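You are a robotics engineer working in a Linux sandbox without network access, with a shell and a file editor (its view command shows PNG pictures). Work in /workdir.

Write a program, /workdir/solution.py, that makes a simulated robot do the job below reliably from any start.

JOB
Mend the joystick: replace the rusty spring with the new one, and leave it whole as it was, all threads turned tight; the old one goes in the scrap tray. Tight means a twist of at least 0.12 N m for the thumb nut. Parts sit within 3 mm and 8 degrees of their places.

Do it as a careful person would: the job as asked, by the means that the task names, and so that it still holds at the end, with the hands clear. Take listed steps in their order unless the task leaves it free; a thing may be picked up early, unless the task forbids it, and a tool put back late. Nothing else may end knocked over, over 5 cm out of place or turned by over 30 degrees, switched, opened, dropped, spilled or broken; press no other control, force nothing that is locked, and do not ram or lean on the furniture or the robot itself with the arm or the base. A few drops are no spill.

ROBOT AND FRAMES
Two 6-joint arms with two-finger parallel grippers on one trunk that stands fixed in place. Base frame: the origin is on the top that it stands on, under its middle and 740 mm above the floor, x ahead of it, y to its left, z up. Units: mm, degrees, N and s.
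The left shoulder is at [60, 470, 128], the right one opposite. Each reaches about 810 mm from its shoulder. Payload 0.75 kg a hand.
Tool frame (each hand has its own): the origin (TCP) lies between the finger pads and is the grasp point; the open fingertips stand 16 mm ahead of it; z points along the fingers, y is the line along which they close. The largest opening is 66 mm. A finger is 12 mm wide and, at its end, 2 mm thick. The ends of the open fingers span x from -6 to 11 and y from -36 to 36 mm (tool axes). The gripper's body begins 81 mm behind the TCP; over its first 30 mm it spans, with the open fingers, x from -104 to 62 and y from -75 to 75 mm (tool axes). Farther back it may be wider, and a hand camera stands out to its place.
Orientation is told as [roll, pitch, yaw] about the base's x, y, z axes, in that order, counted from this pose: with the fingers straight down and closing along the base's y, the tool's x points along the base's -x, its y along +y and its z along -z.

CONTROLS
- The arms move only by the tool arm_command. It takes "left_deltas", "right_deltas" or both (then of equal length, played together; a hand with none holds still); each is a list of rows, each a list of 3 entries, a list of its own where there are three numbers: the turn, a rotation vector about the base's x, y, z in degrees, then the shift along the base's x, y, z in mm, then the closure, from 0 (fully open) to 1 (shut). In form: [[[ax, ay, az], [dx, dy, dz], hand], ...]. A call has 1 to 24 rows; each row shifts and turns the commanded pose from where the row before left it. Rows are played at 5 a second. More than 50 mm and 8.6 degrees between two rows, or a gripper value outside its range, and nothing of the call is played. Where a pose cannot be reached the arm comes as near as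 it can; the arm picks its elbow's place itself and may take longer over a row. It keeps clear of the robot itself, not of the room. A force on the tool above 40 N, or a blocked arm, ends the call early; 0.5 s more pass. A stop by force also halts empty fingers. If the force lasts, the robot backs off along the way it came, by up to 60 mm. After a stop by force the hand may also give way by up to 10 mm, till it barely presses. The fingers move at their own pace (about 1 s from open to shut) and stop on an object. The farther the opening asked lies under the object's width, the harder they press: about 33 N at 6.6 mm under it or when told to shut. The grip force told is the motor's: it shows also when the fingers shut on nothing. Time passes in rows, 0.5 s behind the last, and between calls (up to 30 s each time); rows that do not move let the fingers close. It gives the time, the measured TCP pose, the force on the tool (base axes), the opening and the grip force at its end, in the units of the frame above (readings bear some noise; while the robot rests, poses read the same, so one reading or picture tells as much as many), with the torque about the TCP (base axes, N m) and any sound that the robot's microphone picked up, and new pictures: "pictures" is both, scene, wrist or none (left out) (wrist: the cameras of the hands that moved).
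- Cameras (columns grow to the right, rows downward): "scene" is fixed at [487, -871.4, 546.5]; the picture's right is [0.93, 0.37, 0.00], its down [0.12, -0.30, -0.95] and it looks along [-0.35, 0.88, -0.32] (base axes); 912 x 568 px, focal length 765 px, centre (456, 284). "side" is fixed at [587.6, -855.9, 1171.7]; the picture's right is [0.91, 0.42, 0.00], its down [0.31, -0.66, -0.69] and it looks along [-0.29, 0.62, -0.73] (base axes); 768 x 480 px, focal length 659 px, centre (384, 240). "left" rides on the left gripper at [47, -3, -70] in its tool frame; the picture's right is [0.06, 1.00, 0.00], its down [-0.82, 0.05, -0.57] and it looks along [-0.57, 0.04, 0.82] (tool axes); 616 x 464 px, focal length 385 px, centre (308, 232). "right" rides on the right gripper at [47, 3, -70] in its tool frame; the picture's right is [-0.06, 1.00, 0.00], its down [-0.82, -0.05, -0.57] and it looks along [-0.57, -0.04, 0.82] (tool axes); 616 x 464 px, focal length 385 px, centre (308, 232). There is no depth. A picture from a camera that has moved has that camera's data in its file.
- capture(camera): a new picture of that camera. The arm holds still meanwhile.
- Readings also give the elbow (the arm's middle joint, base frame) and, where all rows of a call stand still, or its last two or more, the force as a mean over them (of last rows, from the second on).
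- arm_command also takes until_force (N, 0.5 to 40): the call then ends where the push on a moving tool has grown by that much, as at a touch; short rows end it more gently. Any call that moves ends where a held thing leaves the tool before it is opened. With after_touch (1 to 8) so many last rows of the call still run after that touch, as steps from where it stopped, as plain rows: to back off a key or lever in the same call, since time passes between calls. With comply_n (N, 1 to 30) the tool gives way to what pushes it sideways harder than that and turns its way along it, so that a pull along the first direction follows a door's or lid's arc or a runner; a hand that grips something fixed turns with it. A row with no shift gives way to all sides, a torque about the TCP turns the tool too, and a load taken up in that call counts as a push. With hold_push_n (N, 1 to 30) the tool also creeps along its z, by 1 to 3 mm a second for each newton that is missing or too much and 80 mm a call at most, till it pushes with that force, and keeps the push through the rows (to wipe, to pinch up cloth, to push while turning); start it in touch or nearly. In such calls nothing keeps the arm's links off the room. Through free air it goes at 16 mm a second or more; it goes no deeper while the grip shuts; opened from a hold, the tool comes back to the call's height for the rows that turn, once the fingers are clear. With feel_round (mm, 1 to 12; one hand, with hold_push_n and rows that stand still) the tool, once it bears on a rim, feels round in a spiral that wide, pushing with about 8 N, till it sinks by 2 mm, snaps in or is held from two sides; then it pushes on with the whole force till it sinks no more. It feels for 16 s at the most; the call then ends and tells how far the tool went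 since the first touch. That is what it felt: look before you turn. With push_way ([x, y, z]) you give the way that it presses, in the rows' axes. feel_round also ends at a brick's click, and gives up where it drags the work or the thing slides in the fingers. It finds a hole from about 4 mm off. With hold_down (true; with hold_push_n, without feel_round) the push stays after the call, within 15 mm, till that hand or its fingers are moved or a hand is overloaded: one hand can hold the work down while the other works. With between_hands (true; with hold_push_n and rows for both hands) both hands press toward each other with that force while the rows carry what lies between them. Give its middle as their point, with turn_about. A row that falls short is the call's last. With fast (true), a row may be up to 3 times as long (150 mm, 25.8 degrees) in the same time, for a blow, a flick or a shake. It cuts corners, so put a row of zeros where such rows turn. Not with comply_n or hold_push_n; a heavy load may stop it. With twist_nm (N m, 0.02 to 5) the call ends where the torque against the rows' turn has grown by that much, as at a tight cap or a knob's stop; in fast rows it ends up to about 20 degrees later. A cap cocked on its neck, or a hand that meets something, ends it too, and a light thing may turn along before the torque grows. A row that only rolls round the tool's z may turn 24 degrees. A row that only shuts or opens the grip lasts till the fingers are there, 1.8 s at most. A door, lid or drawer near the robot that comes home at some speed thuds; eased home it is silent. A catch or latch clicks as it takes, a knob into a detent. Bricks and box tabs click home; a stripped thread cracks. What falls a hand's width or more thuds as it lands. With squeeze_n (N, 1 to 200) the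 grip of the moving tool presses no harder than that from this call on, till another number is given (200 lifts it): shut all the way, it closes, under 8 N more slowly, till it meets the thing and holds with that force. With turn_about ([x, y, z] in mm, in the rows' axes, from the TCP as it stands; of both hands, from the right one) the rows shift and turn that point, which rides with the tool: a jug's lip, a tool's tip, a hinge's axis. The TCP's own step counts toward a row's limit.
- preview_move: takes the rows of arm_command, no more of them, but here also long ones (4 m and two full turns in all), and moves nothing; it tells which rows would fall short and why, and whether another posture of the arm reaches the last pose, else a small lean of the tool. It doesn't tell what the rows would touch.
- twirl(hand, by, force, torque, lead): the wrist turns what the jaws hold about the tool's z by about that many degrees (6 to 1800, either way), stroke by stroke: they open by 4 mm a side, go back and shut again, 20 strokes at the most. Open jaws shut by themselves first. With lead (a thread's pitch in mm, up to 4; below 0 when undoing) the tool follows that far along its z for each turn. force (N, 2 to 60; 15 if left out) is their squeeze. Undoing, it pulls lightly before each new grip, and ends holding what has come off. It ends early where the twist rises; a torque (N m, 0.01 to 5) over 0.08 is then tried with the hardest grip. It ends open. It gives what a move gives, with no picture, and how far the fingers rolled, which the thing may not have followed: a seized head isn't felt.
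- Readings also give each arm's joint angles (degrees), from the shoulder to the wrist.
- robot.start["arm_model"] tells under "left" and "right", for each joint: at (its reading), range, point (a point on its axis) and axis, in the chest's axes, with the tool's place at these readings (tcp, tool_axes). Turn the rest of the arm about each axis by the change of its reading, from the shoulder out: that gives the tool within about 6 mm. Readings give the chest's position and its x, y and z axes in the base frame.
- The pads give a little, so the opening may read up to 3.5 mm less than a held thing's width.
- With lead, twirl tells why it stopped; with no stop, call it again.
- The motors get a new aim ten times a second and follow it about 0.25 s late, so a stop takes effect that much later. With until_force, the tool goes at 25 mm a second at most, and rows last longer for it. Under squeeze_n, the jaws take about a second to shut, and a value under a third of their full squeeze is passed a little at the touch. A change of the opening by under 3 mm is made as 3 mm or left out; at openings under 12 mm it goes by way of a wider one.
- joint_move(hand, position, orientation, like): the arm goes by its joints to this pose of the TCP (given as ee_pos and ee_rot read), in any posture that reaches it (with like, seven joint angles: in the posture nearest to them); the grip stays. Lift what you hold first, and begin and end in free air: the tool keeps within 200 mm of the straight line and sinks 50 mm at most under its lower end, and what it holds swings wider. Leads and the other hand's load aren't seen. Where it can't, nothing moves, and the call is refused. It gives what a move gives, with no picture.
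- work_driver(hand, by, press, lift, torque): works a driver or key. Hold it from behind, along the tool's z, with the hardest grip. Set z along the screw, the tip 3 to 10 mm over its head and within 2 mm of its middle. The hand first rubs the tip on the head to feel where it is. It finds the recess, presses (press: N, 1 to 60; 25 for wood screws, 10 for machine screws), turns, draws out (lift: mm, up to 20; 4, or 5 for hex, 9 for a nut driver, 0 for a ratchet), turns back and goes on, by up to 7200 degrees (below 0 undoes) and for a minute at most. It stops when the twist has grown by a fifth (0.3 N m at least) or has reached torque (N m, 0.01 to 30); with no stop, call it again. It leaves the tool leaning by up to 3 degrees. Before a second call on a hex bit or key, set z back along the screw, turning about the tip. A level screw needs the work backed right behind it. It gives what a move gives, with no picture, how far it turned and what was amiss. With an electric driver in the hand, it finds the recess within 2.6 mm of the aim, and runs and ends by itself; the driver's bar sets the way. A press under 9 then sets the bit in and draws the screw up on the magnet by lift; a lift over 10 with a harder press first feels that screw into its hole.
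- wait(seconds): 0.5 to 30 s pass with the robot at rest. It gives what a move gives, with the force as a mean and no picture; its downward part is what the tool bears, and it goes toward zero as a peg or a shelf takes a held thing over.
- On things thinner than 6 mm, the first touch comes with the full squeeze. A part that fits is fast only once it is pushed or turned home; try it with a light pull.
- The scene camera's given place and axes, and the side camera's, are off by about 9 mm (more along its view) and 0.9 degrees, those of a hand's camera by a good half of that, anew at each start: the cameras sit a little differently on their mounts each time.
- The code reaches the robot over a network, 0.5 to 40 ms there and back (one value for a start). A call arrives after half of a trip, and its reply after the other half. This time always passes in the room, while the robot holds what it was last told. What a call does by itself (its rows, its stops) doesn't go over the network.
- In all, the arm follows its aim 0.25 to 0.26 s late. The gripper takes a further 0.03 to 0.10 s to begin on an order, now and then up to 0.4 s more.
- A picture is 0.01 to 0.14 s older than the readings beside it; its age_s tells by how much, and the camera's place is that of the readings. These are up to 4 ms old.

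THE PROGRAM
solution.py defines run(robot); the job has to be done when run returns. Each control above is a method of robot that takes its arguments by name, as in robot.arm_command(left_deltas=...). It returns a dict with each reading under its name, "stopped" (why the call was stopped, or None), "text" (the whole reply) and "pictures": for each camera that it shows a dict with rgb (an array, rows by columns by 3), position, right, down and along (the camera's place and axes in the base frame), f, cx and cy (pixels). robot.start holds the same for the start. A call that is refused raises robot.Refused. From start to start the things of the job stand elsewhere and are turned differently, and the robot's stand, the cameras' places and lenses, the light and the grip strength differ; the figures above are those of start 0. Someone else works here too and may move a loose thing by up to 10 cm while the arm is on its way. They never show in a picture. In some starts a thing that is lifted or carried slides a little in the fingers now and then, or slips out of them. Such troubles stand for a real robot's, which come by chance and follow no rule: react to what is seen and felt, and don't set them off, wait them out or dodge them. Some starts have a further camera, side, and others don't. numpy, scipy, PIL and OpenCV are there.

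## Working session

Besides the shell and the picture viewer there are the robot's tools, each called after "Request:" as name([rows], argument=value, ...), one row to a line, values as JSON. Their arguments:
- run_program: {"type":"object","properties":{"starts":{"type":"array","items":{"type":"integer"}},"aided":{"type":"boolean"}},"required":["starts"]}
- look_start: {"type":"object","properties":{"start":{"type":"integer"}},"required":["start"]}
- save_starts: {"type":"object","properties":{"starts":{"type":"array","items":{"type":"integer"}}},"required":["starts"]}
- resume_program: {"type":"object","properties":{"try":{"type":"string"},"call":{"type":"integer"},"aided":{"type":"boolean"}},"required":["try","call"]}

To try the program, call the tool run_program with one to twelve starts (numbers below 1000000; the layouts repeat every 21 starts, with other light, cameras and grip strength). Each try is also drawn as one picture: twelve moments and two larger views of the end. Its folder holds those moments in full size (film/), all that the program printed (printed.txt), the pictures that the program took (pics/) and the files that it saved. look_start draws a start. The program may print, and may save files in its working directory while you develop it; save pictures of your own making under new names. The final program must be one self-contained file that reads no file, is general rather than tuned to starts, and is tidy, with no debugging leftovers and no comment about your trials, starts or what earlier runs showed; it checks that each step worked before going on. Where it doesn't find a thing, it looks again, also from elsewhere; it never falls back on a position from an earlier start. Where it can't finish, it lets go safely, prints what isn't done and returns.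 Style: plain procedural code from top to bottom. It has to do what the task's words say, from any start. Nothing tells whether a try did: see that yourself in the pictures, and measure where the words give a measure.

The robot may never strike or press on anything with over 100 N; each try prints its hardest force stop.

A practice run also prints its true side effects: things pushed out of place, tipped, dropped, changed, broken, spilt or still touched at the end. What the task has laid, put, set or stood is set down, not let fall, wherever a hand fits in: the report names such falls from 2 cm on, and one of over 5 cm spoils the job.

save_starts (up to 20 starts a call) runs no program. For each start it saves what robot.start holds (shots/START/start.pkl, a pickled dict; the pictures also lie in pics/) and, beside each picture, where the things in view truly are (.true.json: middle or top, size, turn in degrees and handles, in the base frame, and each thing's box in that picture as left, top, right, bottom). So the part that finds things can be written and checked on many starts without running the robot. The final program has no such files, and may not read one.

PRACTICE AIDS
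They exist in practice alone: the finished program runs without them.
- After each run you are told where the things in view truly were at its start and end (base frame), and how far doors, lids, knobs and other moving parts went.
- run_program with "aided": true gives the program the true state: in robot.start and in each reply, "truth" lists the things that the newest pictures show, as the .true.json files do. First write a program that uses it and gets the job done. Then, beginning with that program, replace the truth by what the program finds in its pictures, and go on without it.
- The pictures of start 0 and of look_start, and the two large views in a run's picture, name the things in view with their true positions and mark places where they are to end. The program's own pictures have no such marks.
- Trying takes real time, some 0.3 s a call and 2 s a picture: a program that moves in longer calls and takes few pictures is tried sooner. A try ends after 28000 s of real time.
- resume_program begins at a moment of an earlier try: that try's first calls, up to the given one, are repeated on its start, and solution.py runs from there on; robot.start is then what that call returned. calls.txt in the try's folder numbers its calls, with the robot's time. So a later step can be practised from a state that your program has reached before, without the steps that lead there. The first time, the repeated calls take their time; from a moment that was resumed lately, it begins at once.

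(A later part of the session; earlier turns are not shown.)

View /workdir/tmp/m.png

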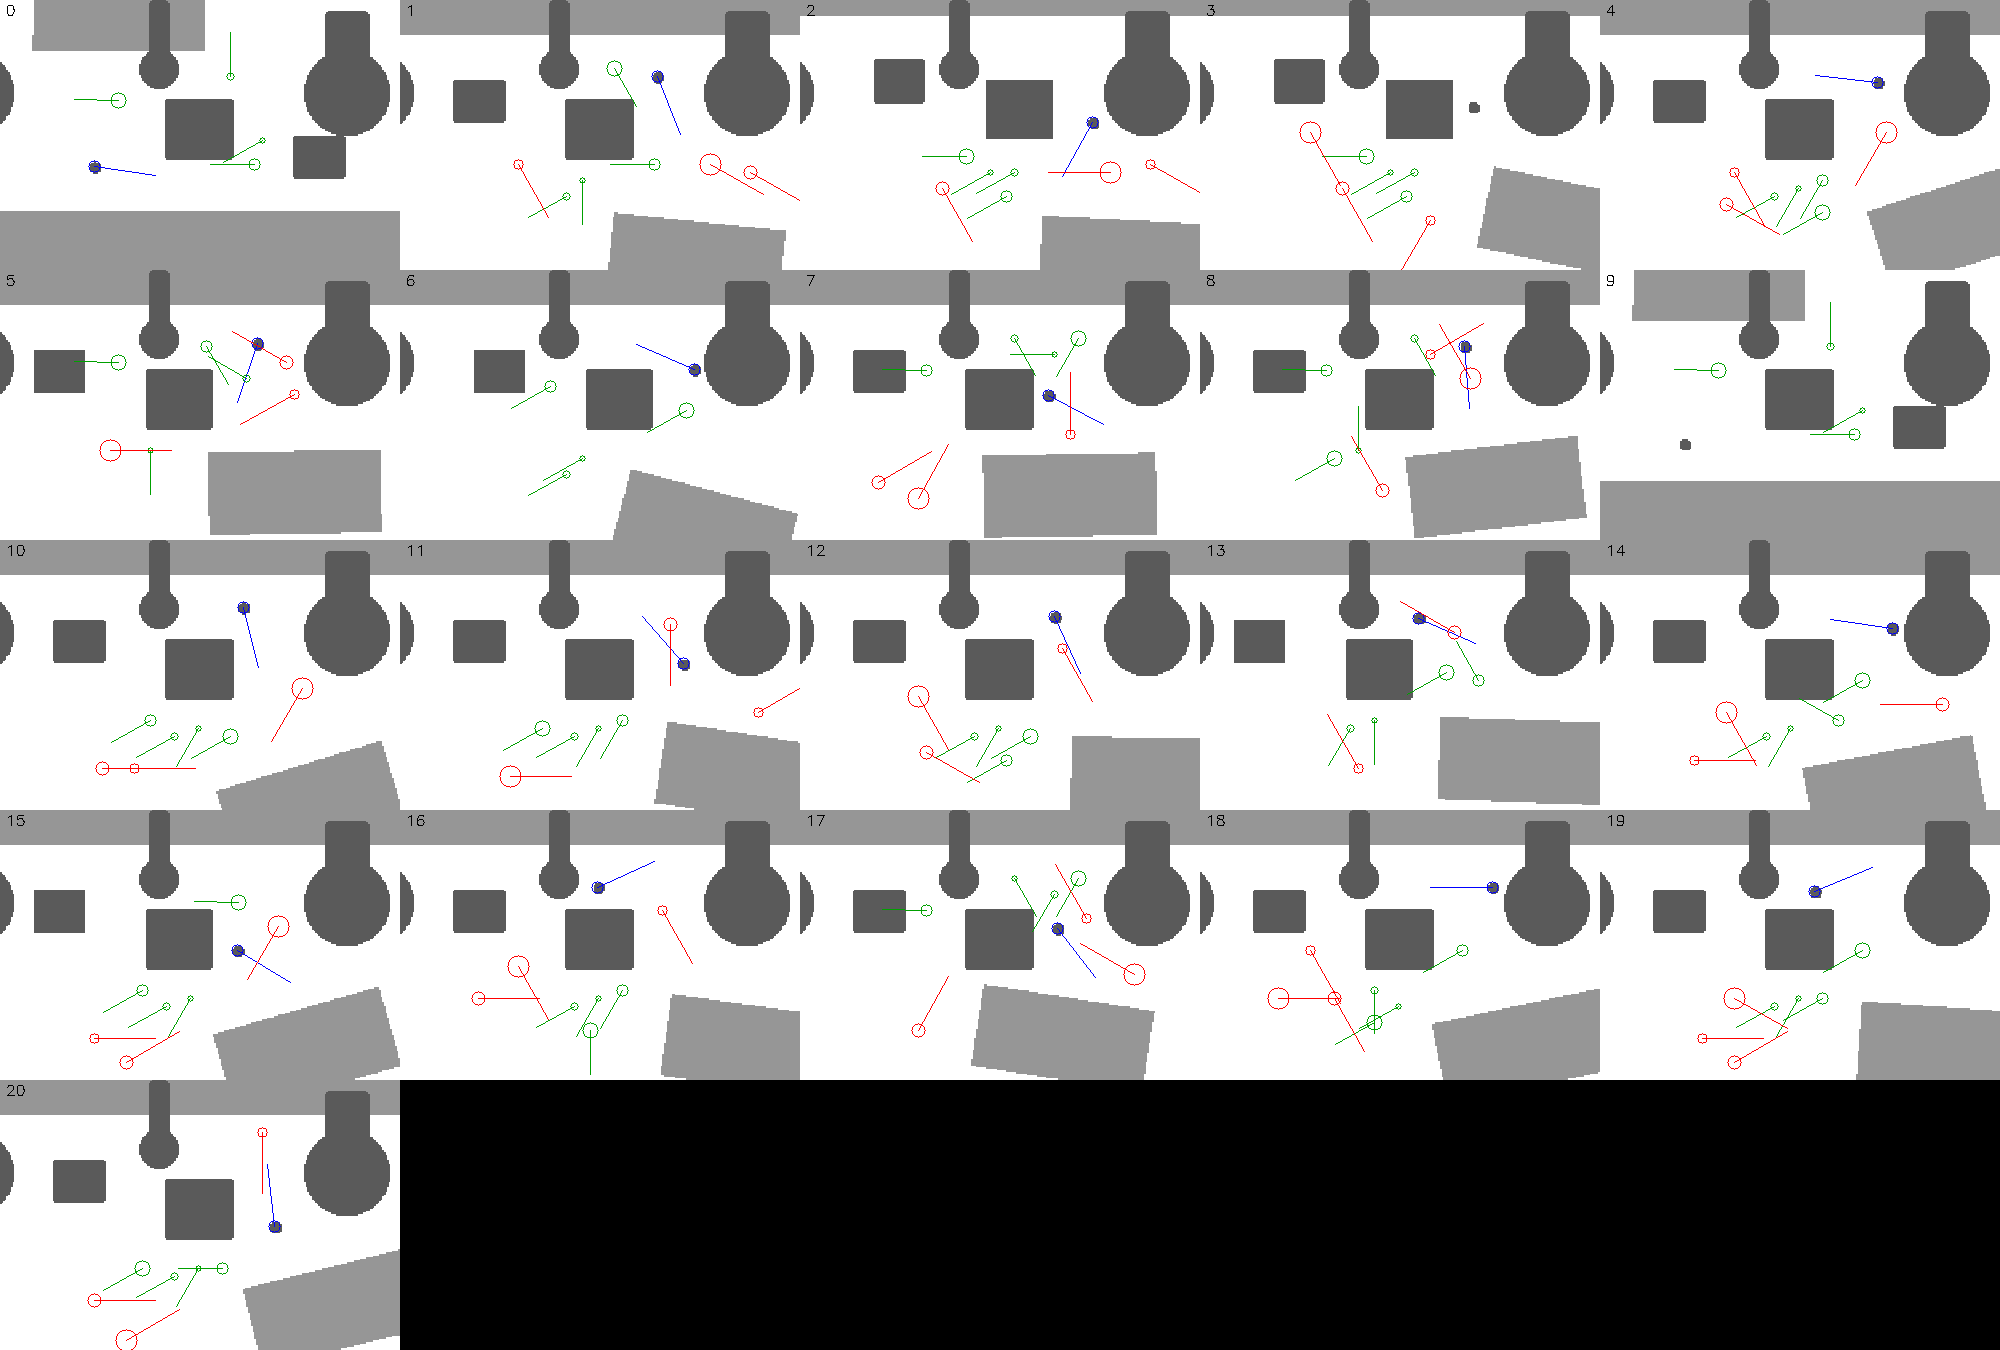

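```bash
cd /workdir && wc -l *.py && cat core.py
```

```text
   76 body.py
   42 common.py
  440 core.py
   18 dbg.py
   31 dev.py
   63 fing.py
   55 fit2.py
   13 kin.py
   22 lay.py
   11 mont.py
  199 plan.py
   54 shape.py
  562 solution.py
   25 t1.py
   11 t2.py
   28 t3.py
    8 t4.py
  106 vis.py
 1764 total
import re
from types import SimpleNamespace

import cv2
import numpy as np
from scipy.optimize import least_squares
from scipy.spatial.transform import Rotation

inv = np.linalg.inv
UP = np.array([0.0, 0.0, 1.0])
TOOL_DOWN = np.diag([-1.0, 1.0, -1.0])
JOINTS = [0, 1, 3, 4, 5, 6]
DEAD_BAND = np.array([0.25, 0.35, 0.42, 0.12, 0.15, 0.3])


# ---------------------------------------------------------------- geometry

def rot(vector):
    return Rotation.from_rotvec(vector, degrees=True).as_matrix()


def rotvec(matrix):
    return Rotation.from_matrix(matrix).as_rotvec(degrees=True)


def frame(place=(0, 0, 0), axes=np.eye(3)):
    pose = np.eye(4)
    pose[:3, :3], pose[:3, 3] = axes, place
    return pose


def upright(place, yaw=0.0):
    return frame(place, rot([0, 0, yaw]))


def carry(pose, points):
    return np.asarray(points) @ pose[:3, :3].T + pose[:3, 3]


def gap(a, b):
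    return np.r_[a[:3, 3] - b[:3, 3], rotvec(a[:3, :3] @ b[:3, :3].T)]


def nudged(pose, step):
    return frame(pose[:3, 3] + step[:3], rot(step[3:]) @ pose[:3, :3])


def raised(pose, height):
    return frame(height * UP) @ pose


def attitude(bearing, lean=0.0):
    """Tool axes of a hand that leans back toward bearing by lean, its camera on the upper side."""
    return rot([0, 0, bearing]) @ rot([0, lean, 0]) @ TOOL_DOWN


# ---------------------------------------------------------------- shapes

def slab(a, b, corner, z0, z1, top=0.0, bottom=0.0, at=(0, 0)):
    arc = np.linspace(0, np.pi / 2, 7)
    levels = [(z1 - top * (1 - np.sin(u)), top * (1 - np.cos(u))) for u in arc[::2]]
    levels += [(z0 + bottom * (1 - np.sin(u)), bottom * (1 - np.cos(u))) for u in arc[::2]]
    points = []
    for z, inset in levels:
        r = max(corner - inset, 0)
        for k, (sx, sy) in enumerate([(1, 1), (-1, 1), (-1, -1), (1, -1)]):
            points.append(np.c_[at[0] + sx * (a / 2 - inset - r) + r * np.cos(arc + k * np.pi / 2),
                                at[1] + sy * (b / 2 - inset - r) + r * np.sin(arc + k * np.pi / 2),
                                np.full(len(arc), z)])
    return np.vstack(points)


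def lathe(profile, at=(0, 0)):
    t = np.linspace(0, 2 * np.pi, 48, endpoint=False)
    return np.vstack([np.c_[at[0] + r * np.cos(t), at[1] + r * np.sin(t), np.full(len(t), z)] for r, z in profile])


def fingers(width):
    tip = [(x, y, 17.0) for x in (-2.6, 7.4) for y in (0, 1.6)]
    root = [(x, y, -34.0) for x in (-19.4, 18.5) for y in (4.3, 22.4)]
    one = np.array(tip + root) + [0, width / 2, 0]
    return [one * [1, -1, 1], one]


def head_button(x):
    points = lathe([(5.4, -24), (5.4, -26.2), (4.6, -27)])
    return points[:, [0, 2, 1]] + [x, 0, 18]


BASE = [slab(170, 150, 8.7, 0, 36, 8.3, 9), lathe([(36, 36), (33.2, 41), (26, 45.5), (16, 49), (8, 50)]),
        lathe([(11, 44)], (60, 45))] + [slab(15.2, 11.2, 1, 39.3, 39.3, at=(x, -56.4)) for x in (-16, -38, -60)]
SHOULDER, STUD = 214.5, 247.0
LEAN = 44.0


def part(seat, body, marks, lean, pad, height, keyed=False):
    """seat: its underside's height on the stick; pad: the tool point that grips its axis at that height."""
    hull = np.vstack(body)
    return SimpleNamespace(seat=seat, body=body, shape=body + marks, hull=np.vstack([hull, hull * [1, 1, 0]]), lean=lean,
                           pad=np.array(pad, float), height=height, keyed=keyed, width=np.ptp(hull[:, 0]))


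SPRING = part(50, [lathe([(15, 1.5), (15, 28.5), (14.5, 29.6), (13.5, 30)])], [lathe([(12.2, 28.5)])], LEAN, (2, 0, 12), 18)
PARTS = {
    'old spring': SPRING,
    'new spring': SPRING,
    'cup': part(80, [lathe([(19, 0), (19, 9.5), (12, 16)])], [lathe([(12, 16)]), lathe([(6.8, 16)])], LEAN, (-3.7, 0, 16), 2),
    'collar': part(96, [lathe([(13.1, 16)])], [lathe([(6.8, 16)])], LEAN, (-3.7, 0, 16), 2.5),
    'rest': part(112, [slab(56, 68, 14, 0, 16, 2, 2)], [slab(9.8, 9.8, 0, 16, 16)], LEAN, (-3.7, 0, 16), 2, True),
    'grip': part(128, [slab(32, 40, 11, 0, 60, 2, 2)], [slab(9.8, 9.8, 0, 60, 60)], 0, (2, 0, 0), 53, True),
    'head': part(188, [head_button(9), head_button(-9), slab(44, 48, 10, 0, 32, 5, 4.3)], [slab(9.8, 9.8, 0, 32, 32)],
                 0, (2, 0, 0), 27, True),
    'nut': part(221, [lathe([(10.4, 5), (10.4, 14.3), (9.3, 16)])], [lathe([(3.25, 16)])], 0, (0, 0, 0), 19.5),
    'cap': part(238, [lathe([(9, 0), (9, 13), (7.7, 15), (6.4, 16)])], [], 0, (2, 0, 0), 19),
}
ORDER = ['cup', 'collar', 'rest', 'grip', 'head', 'nut', 'cap']


# ---------------------------------------------------------------- outlines in pictures

def lens(picture):
    return np.array([picture['f'], picture['cx'] - 0.5, picture['cy'] - 0.5])


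def camera_pose(picture):
    u, _, v = np.linalg.svd(np.c_[picture['right'], picture['down'], picture['along']])
    return frame(picture['position'], u @ v)


def project(k, points):
    return points[..., :2] / points[..., 2:] * k[0] + k[1:]


def contrast(rgb):
    image = np.sqrt(cv2.GaussianBlur(rgb.astype(np.float32), (0, 0), 0.7) + 8) * 16
    grey = image.mean(2, keepdims=True)
    return grey + 2 * (image - grey)


def outline(k, cloud, step):
    cloud = cloud[cloud[:, 2] > 8]
    if len(cloud) < 4:
        return None
    flat = project(k, cloud)
    hull = cv2.convexHull(flat.astype(np.float32), returnPoints=False)[:, 0]
    hull = np.r_[hull, hull[0]]
    side = np.diff(flat[hull], axis=0)
    length = np.hypot(*side.T) + 1e-9
    run = np.r_[0, np.cumsum(length)]
    at = np.arange(step / 2, run[-1], step)
    i = np.searchsorted(run, at) - 1
    part = ((at - run[i]) / length[i])[:, None]
    pixels = flat[hull[i]] + part * side[i]
    nearness = (1 - part) / cloud[hull[i], 2:] + part / cloud[hull[i + 1], 2:]
    points = np.c_[(pixels - k[1:]) / k[0], np.ones(len(at))] / nearness
    return points, pixels, np.c_[side[i, 1], -side[i, 0]] / length[i, None], flat[hull]


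def paint(mask, polygon, margin):
    polygon = np.clip(polygon, -8000, 8000).round().astype(np.int32)
    cv2.fillConvexPoly(mask, polygon, 1)
    if margin:
        cv2.polylines(mask, [polygon], True, 1, 2 * margin)


def shade(view, clouds, margin=4, mask=None):
    mask = np.zeros(view.image.shape[:2], np.uint8) if mask is None else mask.copy()
    for cloud in clouds:
        shape = outline(view.k, cloud, 1e6)
        if shape:
            paint(mask, shape[3], margin)
    return mask


def contours(view, clouds, hidden, step=4):
    hidden = hidden.copy()
    rows, columns = hidden.shape
    found = [(np.zeros((0, 3)), np.zeros((0, 2)), np.zeros((0, 2)), np.zeros(0, int))]
    for index in reversed(range(len(clouds))):
        shape = outline(view.k, clouds[index], step)
        if shape is None:
            continue
        points, pixels, normals, polygon = shape
        seen = (pixels > 4).all(1) & (pixels < [columns - 5, rows - 5]).all(1)
        at = pixels[seen].round().astype(int)
        seen[seen] = hidden[at[:, 1], at[:, 0]] == 0
        found.append((points[seen], pixels[seen], normals[seen], np.full(seen.sum(), index)))
        paint(hidden, polygon, 3)
    return [np.concatenate(x) for x in zip(*found)]


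def sample(image, pixels):
    pixels = pixels.astype(np.float32)
    return cv2.remap(image, pixels[..., 0], pixels[..., 1], cv2.INTER_LINEAR, borderMode=cv2.BORDER_REPLICATE)


def edges(image, pixels, normals, reach):
    t = np.arange(-reach - 1, reach + 1.01, 0.5)
    along = np.c_[-normals[:, 1], normals[:, 0]]
    line = pixels[:, None] + t[None, :, None] * normals[:, None]
    profile = sum(sample(image, line + s * along[:, None]) for s in (-1.5, 0, 1.5)) / 3
    slope, t = np.linalg.norm(profile[:, 4:] - profile[:, :-4], axis=2) / 2, t[2:-2]
    peak = np.zeros_like(slope)
    middle = slope[:, 1:-1]
    peak[:, 1:-1] = middle * (middle >= slope[:, 2:]) * (middle > slope[:, :-2])
    j = np.clip((np.sqrt(peak) * np.exp(-0.5 * (t / reach) ** 2)).argmax(1), 1, len(t) - 2)
    i = np.arange(len(j))
    a, b, c = slope[i, j - 1], slope[i, j], slope[i, j + 1]
    return t[j] + 0.25 * np.clip((a - c) / np.minimum(a - 2 * b + c, -1e-6), -1, 1), peak[i, j]


def best_shift(image, pixels, normals, reach):
    gx, gy = (cv2.Sobel(image, cv2.CV_32F, *order) / 8 for order in ((1, 0), (0, 1)))
    size = 2 * reach + 1
    votes = np.zeros((size, size))
    sector = np.round(np.arctan2(normals[:, 1], normals[:, 0]) / np.pi * 8) % 8
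    for s in np.unique(sector):
        c, n = np.cos(s * np.pi / 8), np.sin(s * np.pi / 8)
        edge = np.linalg.norm(gx * c + gy * n, axis=2) - 0.5 * np.linalg.norm(gy * c - gx * n, axis=2)
        edge = cv2.dilate(np.clip(edge, 0, 10).astype(np.float32), np.ones((5, 5)))
        edge = np.pad(cv2.GaussianBlur(edge, (0, 0), 2), reach)
        for x, y in pixels[sector == s].round().astype(int):
            votes += edge[y:y + size, x:x + size]
    return np.array(np.unravel_index(votes.argmax(), votes.shape))[::-1] - reach


def track(view, shape, pose, hidden, spread, reaches=(10, 7, 5, 3, 2, 2), prior=None, keep=None):
    """Fit the outline of shape, posed in the camera's frame, to the picture's edges.

    spread: how far (mm, degrees, along and about the shape's own axes) it may lie from prior.
    """
    prior = pose if prior is None else prior
    stiffness = np.diag(1 / np.asarray(spread, float) ** 2)
    quality, knowledge = 0.0, stiffness
    for reach in reaches:
        points, pixels, normals, _ = contours(view, [carry(pose, c) for c in shape], hidden)
        own = carry(inv(pose), points)
        if keep:
            points, pixels, normals, own = (x[keep(own)] for x in (points, pixels, normals, own))
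        if len(points) < 8:
            return pose, 0.0, stiffness
        offset, strength = edges(view.image, pixels, normals, reach)
        pull = np.c_[normals, -(normals * points[:, :2]).sum(1) / points[:, 2]] * view.k[0] / points[:, 2:]
        pull = pull @ pose[:3, :3]
        slope = np.c_[pull, np.radians(np.cross(own, pull))]
        astray = gap(inv(prior) @ pose, np.eye(4))
        step = np.zeros(6)
        for _ in range(5):
            miss = offset - slope @ step
            weight = np.clip(strength / 8, 0, 1) ** 2 / (1 + (4 * miss / reach) ** 2) ** 2
            knowledge = slope.T @ (slope * weight[:, None]) * 2 / reach + stiffness
            step = np.linalg.solve(knowledge, slope.T @ (weight * offset) * 2 / reach - stiffness @ astray)
        pose = pose @ frame(step[:3], rot(step[3:]))
        quality = np.mean((abs(miss) < 1) & (strength > 3))
    return pose, quality, knowledge


def slide_onto(view, shape, pose, hidden, reach, swing=True, keep=None):
    points, pixels, normals, _ = contours(view, [carry(pose, c) for c in shape], hidden)
    if keep:
        good = keep(carry(inv(pose), points))
        points, pixels, normals = points[good], pixels[good], normals[good]
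    if len(points) < 8:
        return pose
    du, dv = best_shift(view.image, pixels, normals, reach) / view.k[0]
    return frame(np.array([du, dv, 0]) * np.median(points[:, 2])) @ pose


# ---------------------------------------------------------------- the arms

def chain(model, angles):
    pose, axes, points = frame([0, 0, 128]), [], []
    for j, angle in zip(JOINTS, angles):
        axis, point = np.array(model['axis'][j]), np.array(model['point'][j])
        axis /= np.linalg.norm(axis)
        axes.append(pose[:3, :3] @ axis)
        points.append(carry(pose, point))
        turn = rot(axis * (angle - model['at'][j]))
        pose = pose @ frame(point - turn @ point, turn)
    u, _, v = np.linalg.svd(np.array(model['tool_axes']).T)
    pose = pose @ frame(model['tcp'], u @ v)
    return pose, np.vstack([np.radians(np.cross(axes, pose[:3, 3] - points)).T, np.array(axes).T])


def note(arm, reply):
    arm.reply = reply
    arm.angles = np.array(reply[arm.hand + '_joint angles'])[JOINTS]
    turn = Rotation.from_euler('xyz', reply[arm.hand + '_ee_rot'], degrees=True).as_matrix()
    arm.read = frame(reply[arm.hand + '_ee_pos'], turn @ TOOL_DOWN)
    arm.width = reply[arm.hand + '_gripper_width']
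    arm.force = np.array(reply[arm.hand + '_ft_force'])
    arm.pose = true_pose(arm, arm.angles, arm.read, arm.offsets)
    LOG(arm, reply)
    return reply


def true_pose(arm, angles, read, offsets):
    return chain(arm.model, angles + offsets)[0] @ inv(chain(arm.model, angles)[0]) @ read


def make_arm(robot, hand):
    arm = SimpleNamespace(robot=robot, hand=hand, model=robot.start['arm_model'][hand], offsets=np.zeros(6),
                          slack=np.zeros(6), closure=0.0, sightings=[])
    note(arm, robot.start)
    arm.aim = frame(arm.read[:3, 3] + 5 * UP, TOOL_DOWN)
    arm.camera = arm.told_camera = inv(arm.read) @ camera_pose(robot.start['pictures'][hand])
    return arm


def command(arm, steps, **options):
    """Play shift-and-turn steps and keep track of the commanded pose, which no reading tells."""
    for first in range(0, len(steps), 24):
        batch = steps[first:first + 24]
        rows = [[list(map(float, s[3:])), list(map(float, s[:3])), float(arm.closure)] for s in batch]
        lead = gap(arm.aim, arm.read)
        stopped = note(arm, arm.robot.arm_command(**{arm.hand + '_deltas': rows}, **options))['stopped']
        row = re.search(r'row (\d+)', stopped or '')
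        for step in batch[:int(row.group(1))] if row else batch:
            arm.aim = nudged(arm.aim, step)
        if stopped and 'measured' in stopped:
            arm.aim = arm.read.copy()
        elif stopped and row:
            step = batch[min(int(row.group(1)), len(batch)) - 1]
            arm.aim = nudged(arm.aim, -step * (gap(arm.aim, arm.read) @ step) / (step @ step + 1e-9))
        if stopped:
            break
    return arm.reply


def solve(arm, angles, target, bias):
    for _ in range(3):
        pose, slope = chain(arm.model, angles)
        angles = angles + np.linalg.solve(slope.T @ slope + 1e-4 * np.eye(6), slope.T @ gap(target, pose @ bias))
    return angles


def move(arm, target, pace=25.0, rest=0, **options):
    """One straight move of the true tool pose, with the joints' friction fed forward."""
    way = gap(target, arm.pose)
    count = int(max(1, np.ceil(np.linalg.norm(way[:3]) / pace), np.ceil(np.linalg.norm(way[3:]) / 7)))
    start, angles, slack, aim, steps = arm.pose, arm.angles, arm.slack, arm.aim, []
    bias = inv(chain(arm.model, angles)[0]) @ arm.read
    sag = solve(arm, angles, aim, bias) - angles - slack
    for i in range(1, count + 1):
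        last, angles = angles, solve(arm, angles + arm.offsets, nudged(start, way * i / count), bias) - arm.offsets
        turning = np.clip((angles - last) / 0.08, -1, 1)
        slack = slack + abs(turning) * (np.sign(turning) * DEAD_BAND - slack)
        onward = chain(arm.model, angles + sag + slack)[0] @ bias
        steps.append(gap(onward, aim))
        aim = onward
    command(arm, steps + [np.zeros(6)] * rest, **options)
    lead = solve(arm, arm.angles, arm.aim, inv(chain(arm.model, arm.angles)[0]) @ arm.read) - arm.angles
    arm.slack = np.clip(lead - sag, -DEAD_BAND, DEAD_BAND)
    return gap(target, arm.pose)


def roll(arm, degrees, rise=0.0, pace=23.0, **options):
    """Turn the wrist alone, anticlockwise as seen from behind the hand."""
    count = int(np.ceil(abs(degrees) / pace))
    back = -arm.aim[:3, 2]
    return command(arm, [np.r_[back * rise, back * degrees] / count] * count, fast=True, **options)


def settle(arm, target, within=1.2, tries=4, pace=25.0):
    for _ in range(tries):
        miss = move(arm, target, pace, rest=1)
        if np.linalg.norm(miss[:3] * [1, 1, 0.7]) < within and np.linalg.norm(miss[3:]) < within:
            break
    return miss


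def jaws(arm, opening, **options):
    arm.closure = float(np.clip(1 - opening / 66, 0, 1))
    command(arm, [np.zeros(6)] * 2, **options)
    return arm.width


def look(arm):
    picture = arm.robot.capture(camera=arm.hand)['pictures'][arm.hand]
    view = SimpleNamespace(rgb=picture['rgb'], image=contrast(picture['rgb']), k=lens(picture),
                           angles=arm.angles, read=arm.read, width=arm.width)
    PIC(arm, view)
    return view


def finger_shade(arm, view):
    clouds = [np.vstack([f, f[4:] * [1.2, 1, 1] + [0, 0, -12]]) for f in fingers(view.width)]
    return shade(view, [carry(inv(arm.camera), c) for c in clouds], 6)


def find_camera(arm, view):
    tool, nothing = inv(arm.camera), np.zeros(view.image.shape[:2], np.uint8)
    near_tip = lambda own: own[:, 2] > -20
    shape = fingers(view.width)
    guess = slide_onto(view, shape, tool, nothing, 60, keep=near_tip)
    tool, quality, _ = track(view, shape, guess, nothing, [8, 8, 8, 0.1, 0.1, 0.2],
                             (24, 20, 14, 10, 7, 5, 3, 2, 2), tool, near_tip)
    arm.camera = arm.finger_camera = inv(tool)
    return quality


def joystick_shape(parts):
    shape = BASE + [c + PARTS[name].seat * UP for name in parts for c in PARTS[name].body]
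    top = shape[-1][:, 2].max() if parts else 50
    if top < SHOULDER:
        shape.append(slab(8.9, 8.9, 0.5, top, SHOULDER))
    if top < STUD:
        shape.append(lathe([(3, max(top, SHOULDER)), (3, STUD - 0.7), (2.3, STUD)]))
    return shape


def sight_joystick(job, arm, view, reach=0):
    shape, hidden = joystick_shape(job.parts), finger_shade(arm, view)
    pose = inv(arm.pose @ arm.camera) @ job.joystick
    if reach:
        pose = slide_onto(view, shape, pose, hidden, reach)
    pose, quality, knowledge = track(view, shape, pose, hidden, [30, 30, 30, 4, 4, 4],
                                     (14, 10, 7, 5, 3, 2, 2) if reach else (7, 5, 3, 2, 2))
    return pose, quality, knowledge


def calibrate(job, arm):
    start = job.joystick
    lift = frame([0, 0, 200])

    def misses(x):
        camera = nudged(arm.finger_camera, x[9:])
        joystick = nudged(start, np.r_[x[6:8], 0, 0, 0, x[8]])
        out = [x[:6] / 1.5, x[6:9] / 50, gap(frame() @ camera @ inv(arm.finger_camera), np.eye(4)) / [1, 1, 1, .4, .4, .6]]
        for view, seen in arm.sightings:
            pose = true_pose(arm, view.angles, view.read, x[:6]) @ camera @ seen
            out.append(gap(pose @ lift, joystick @ lift) / [0.7, 0.7, 0.7, 0.25, 0.25, 0.25])
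        return np.concatenate(out)

    fit = least_squares(misses, np.r_[arm.offsets, np.zeros(9)], loss='soft_l1', diff_step=None, max_nfev=12)
    x = fit.x
    arm.offsets, arm.camera = x[:6], nudged(arm.finger_camera, x[9:])
    job.joystick = nudged(start, np.r_[x[6:8], 0, 0, 0, x[8]])
    arm.pose = true_pose(arm, arm.angles, arm.read, arm.offsets)
    return fit.fun
```

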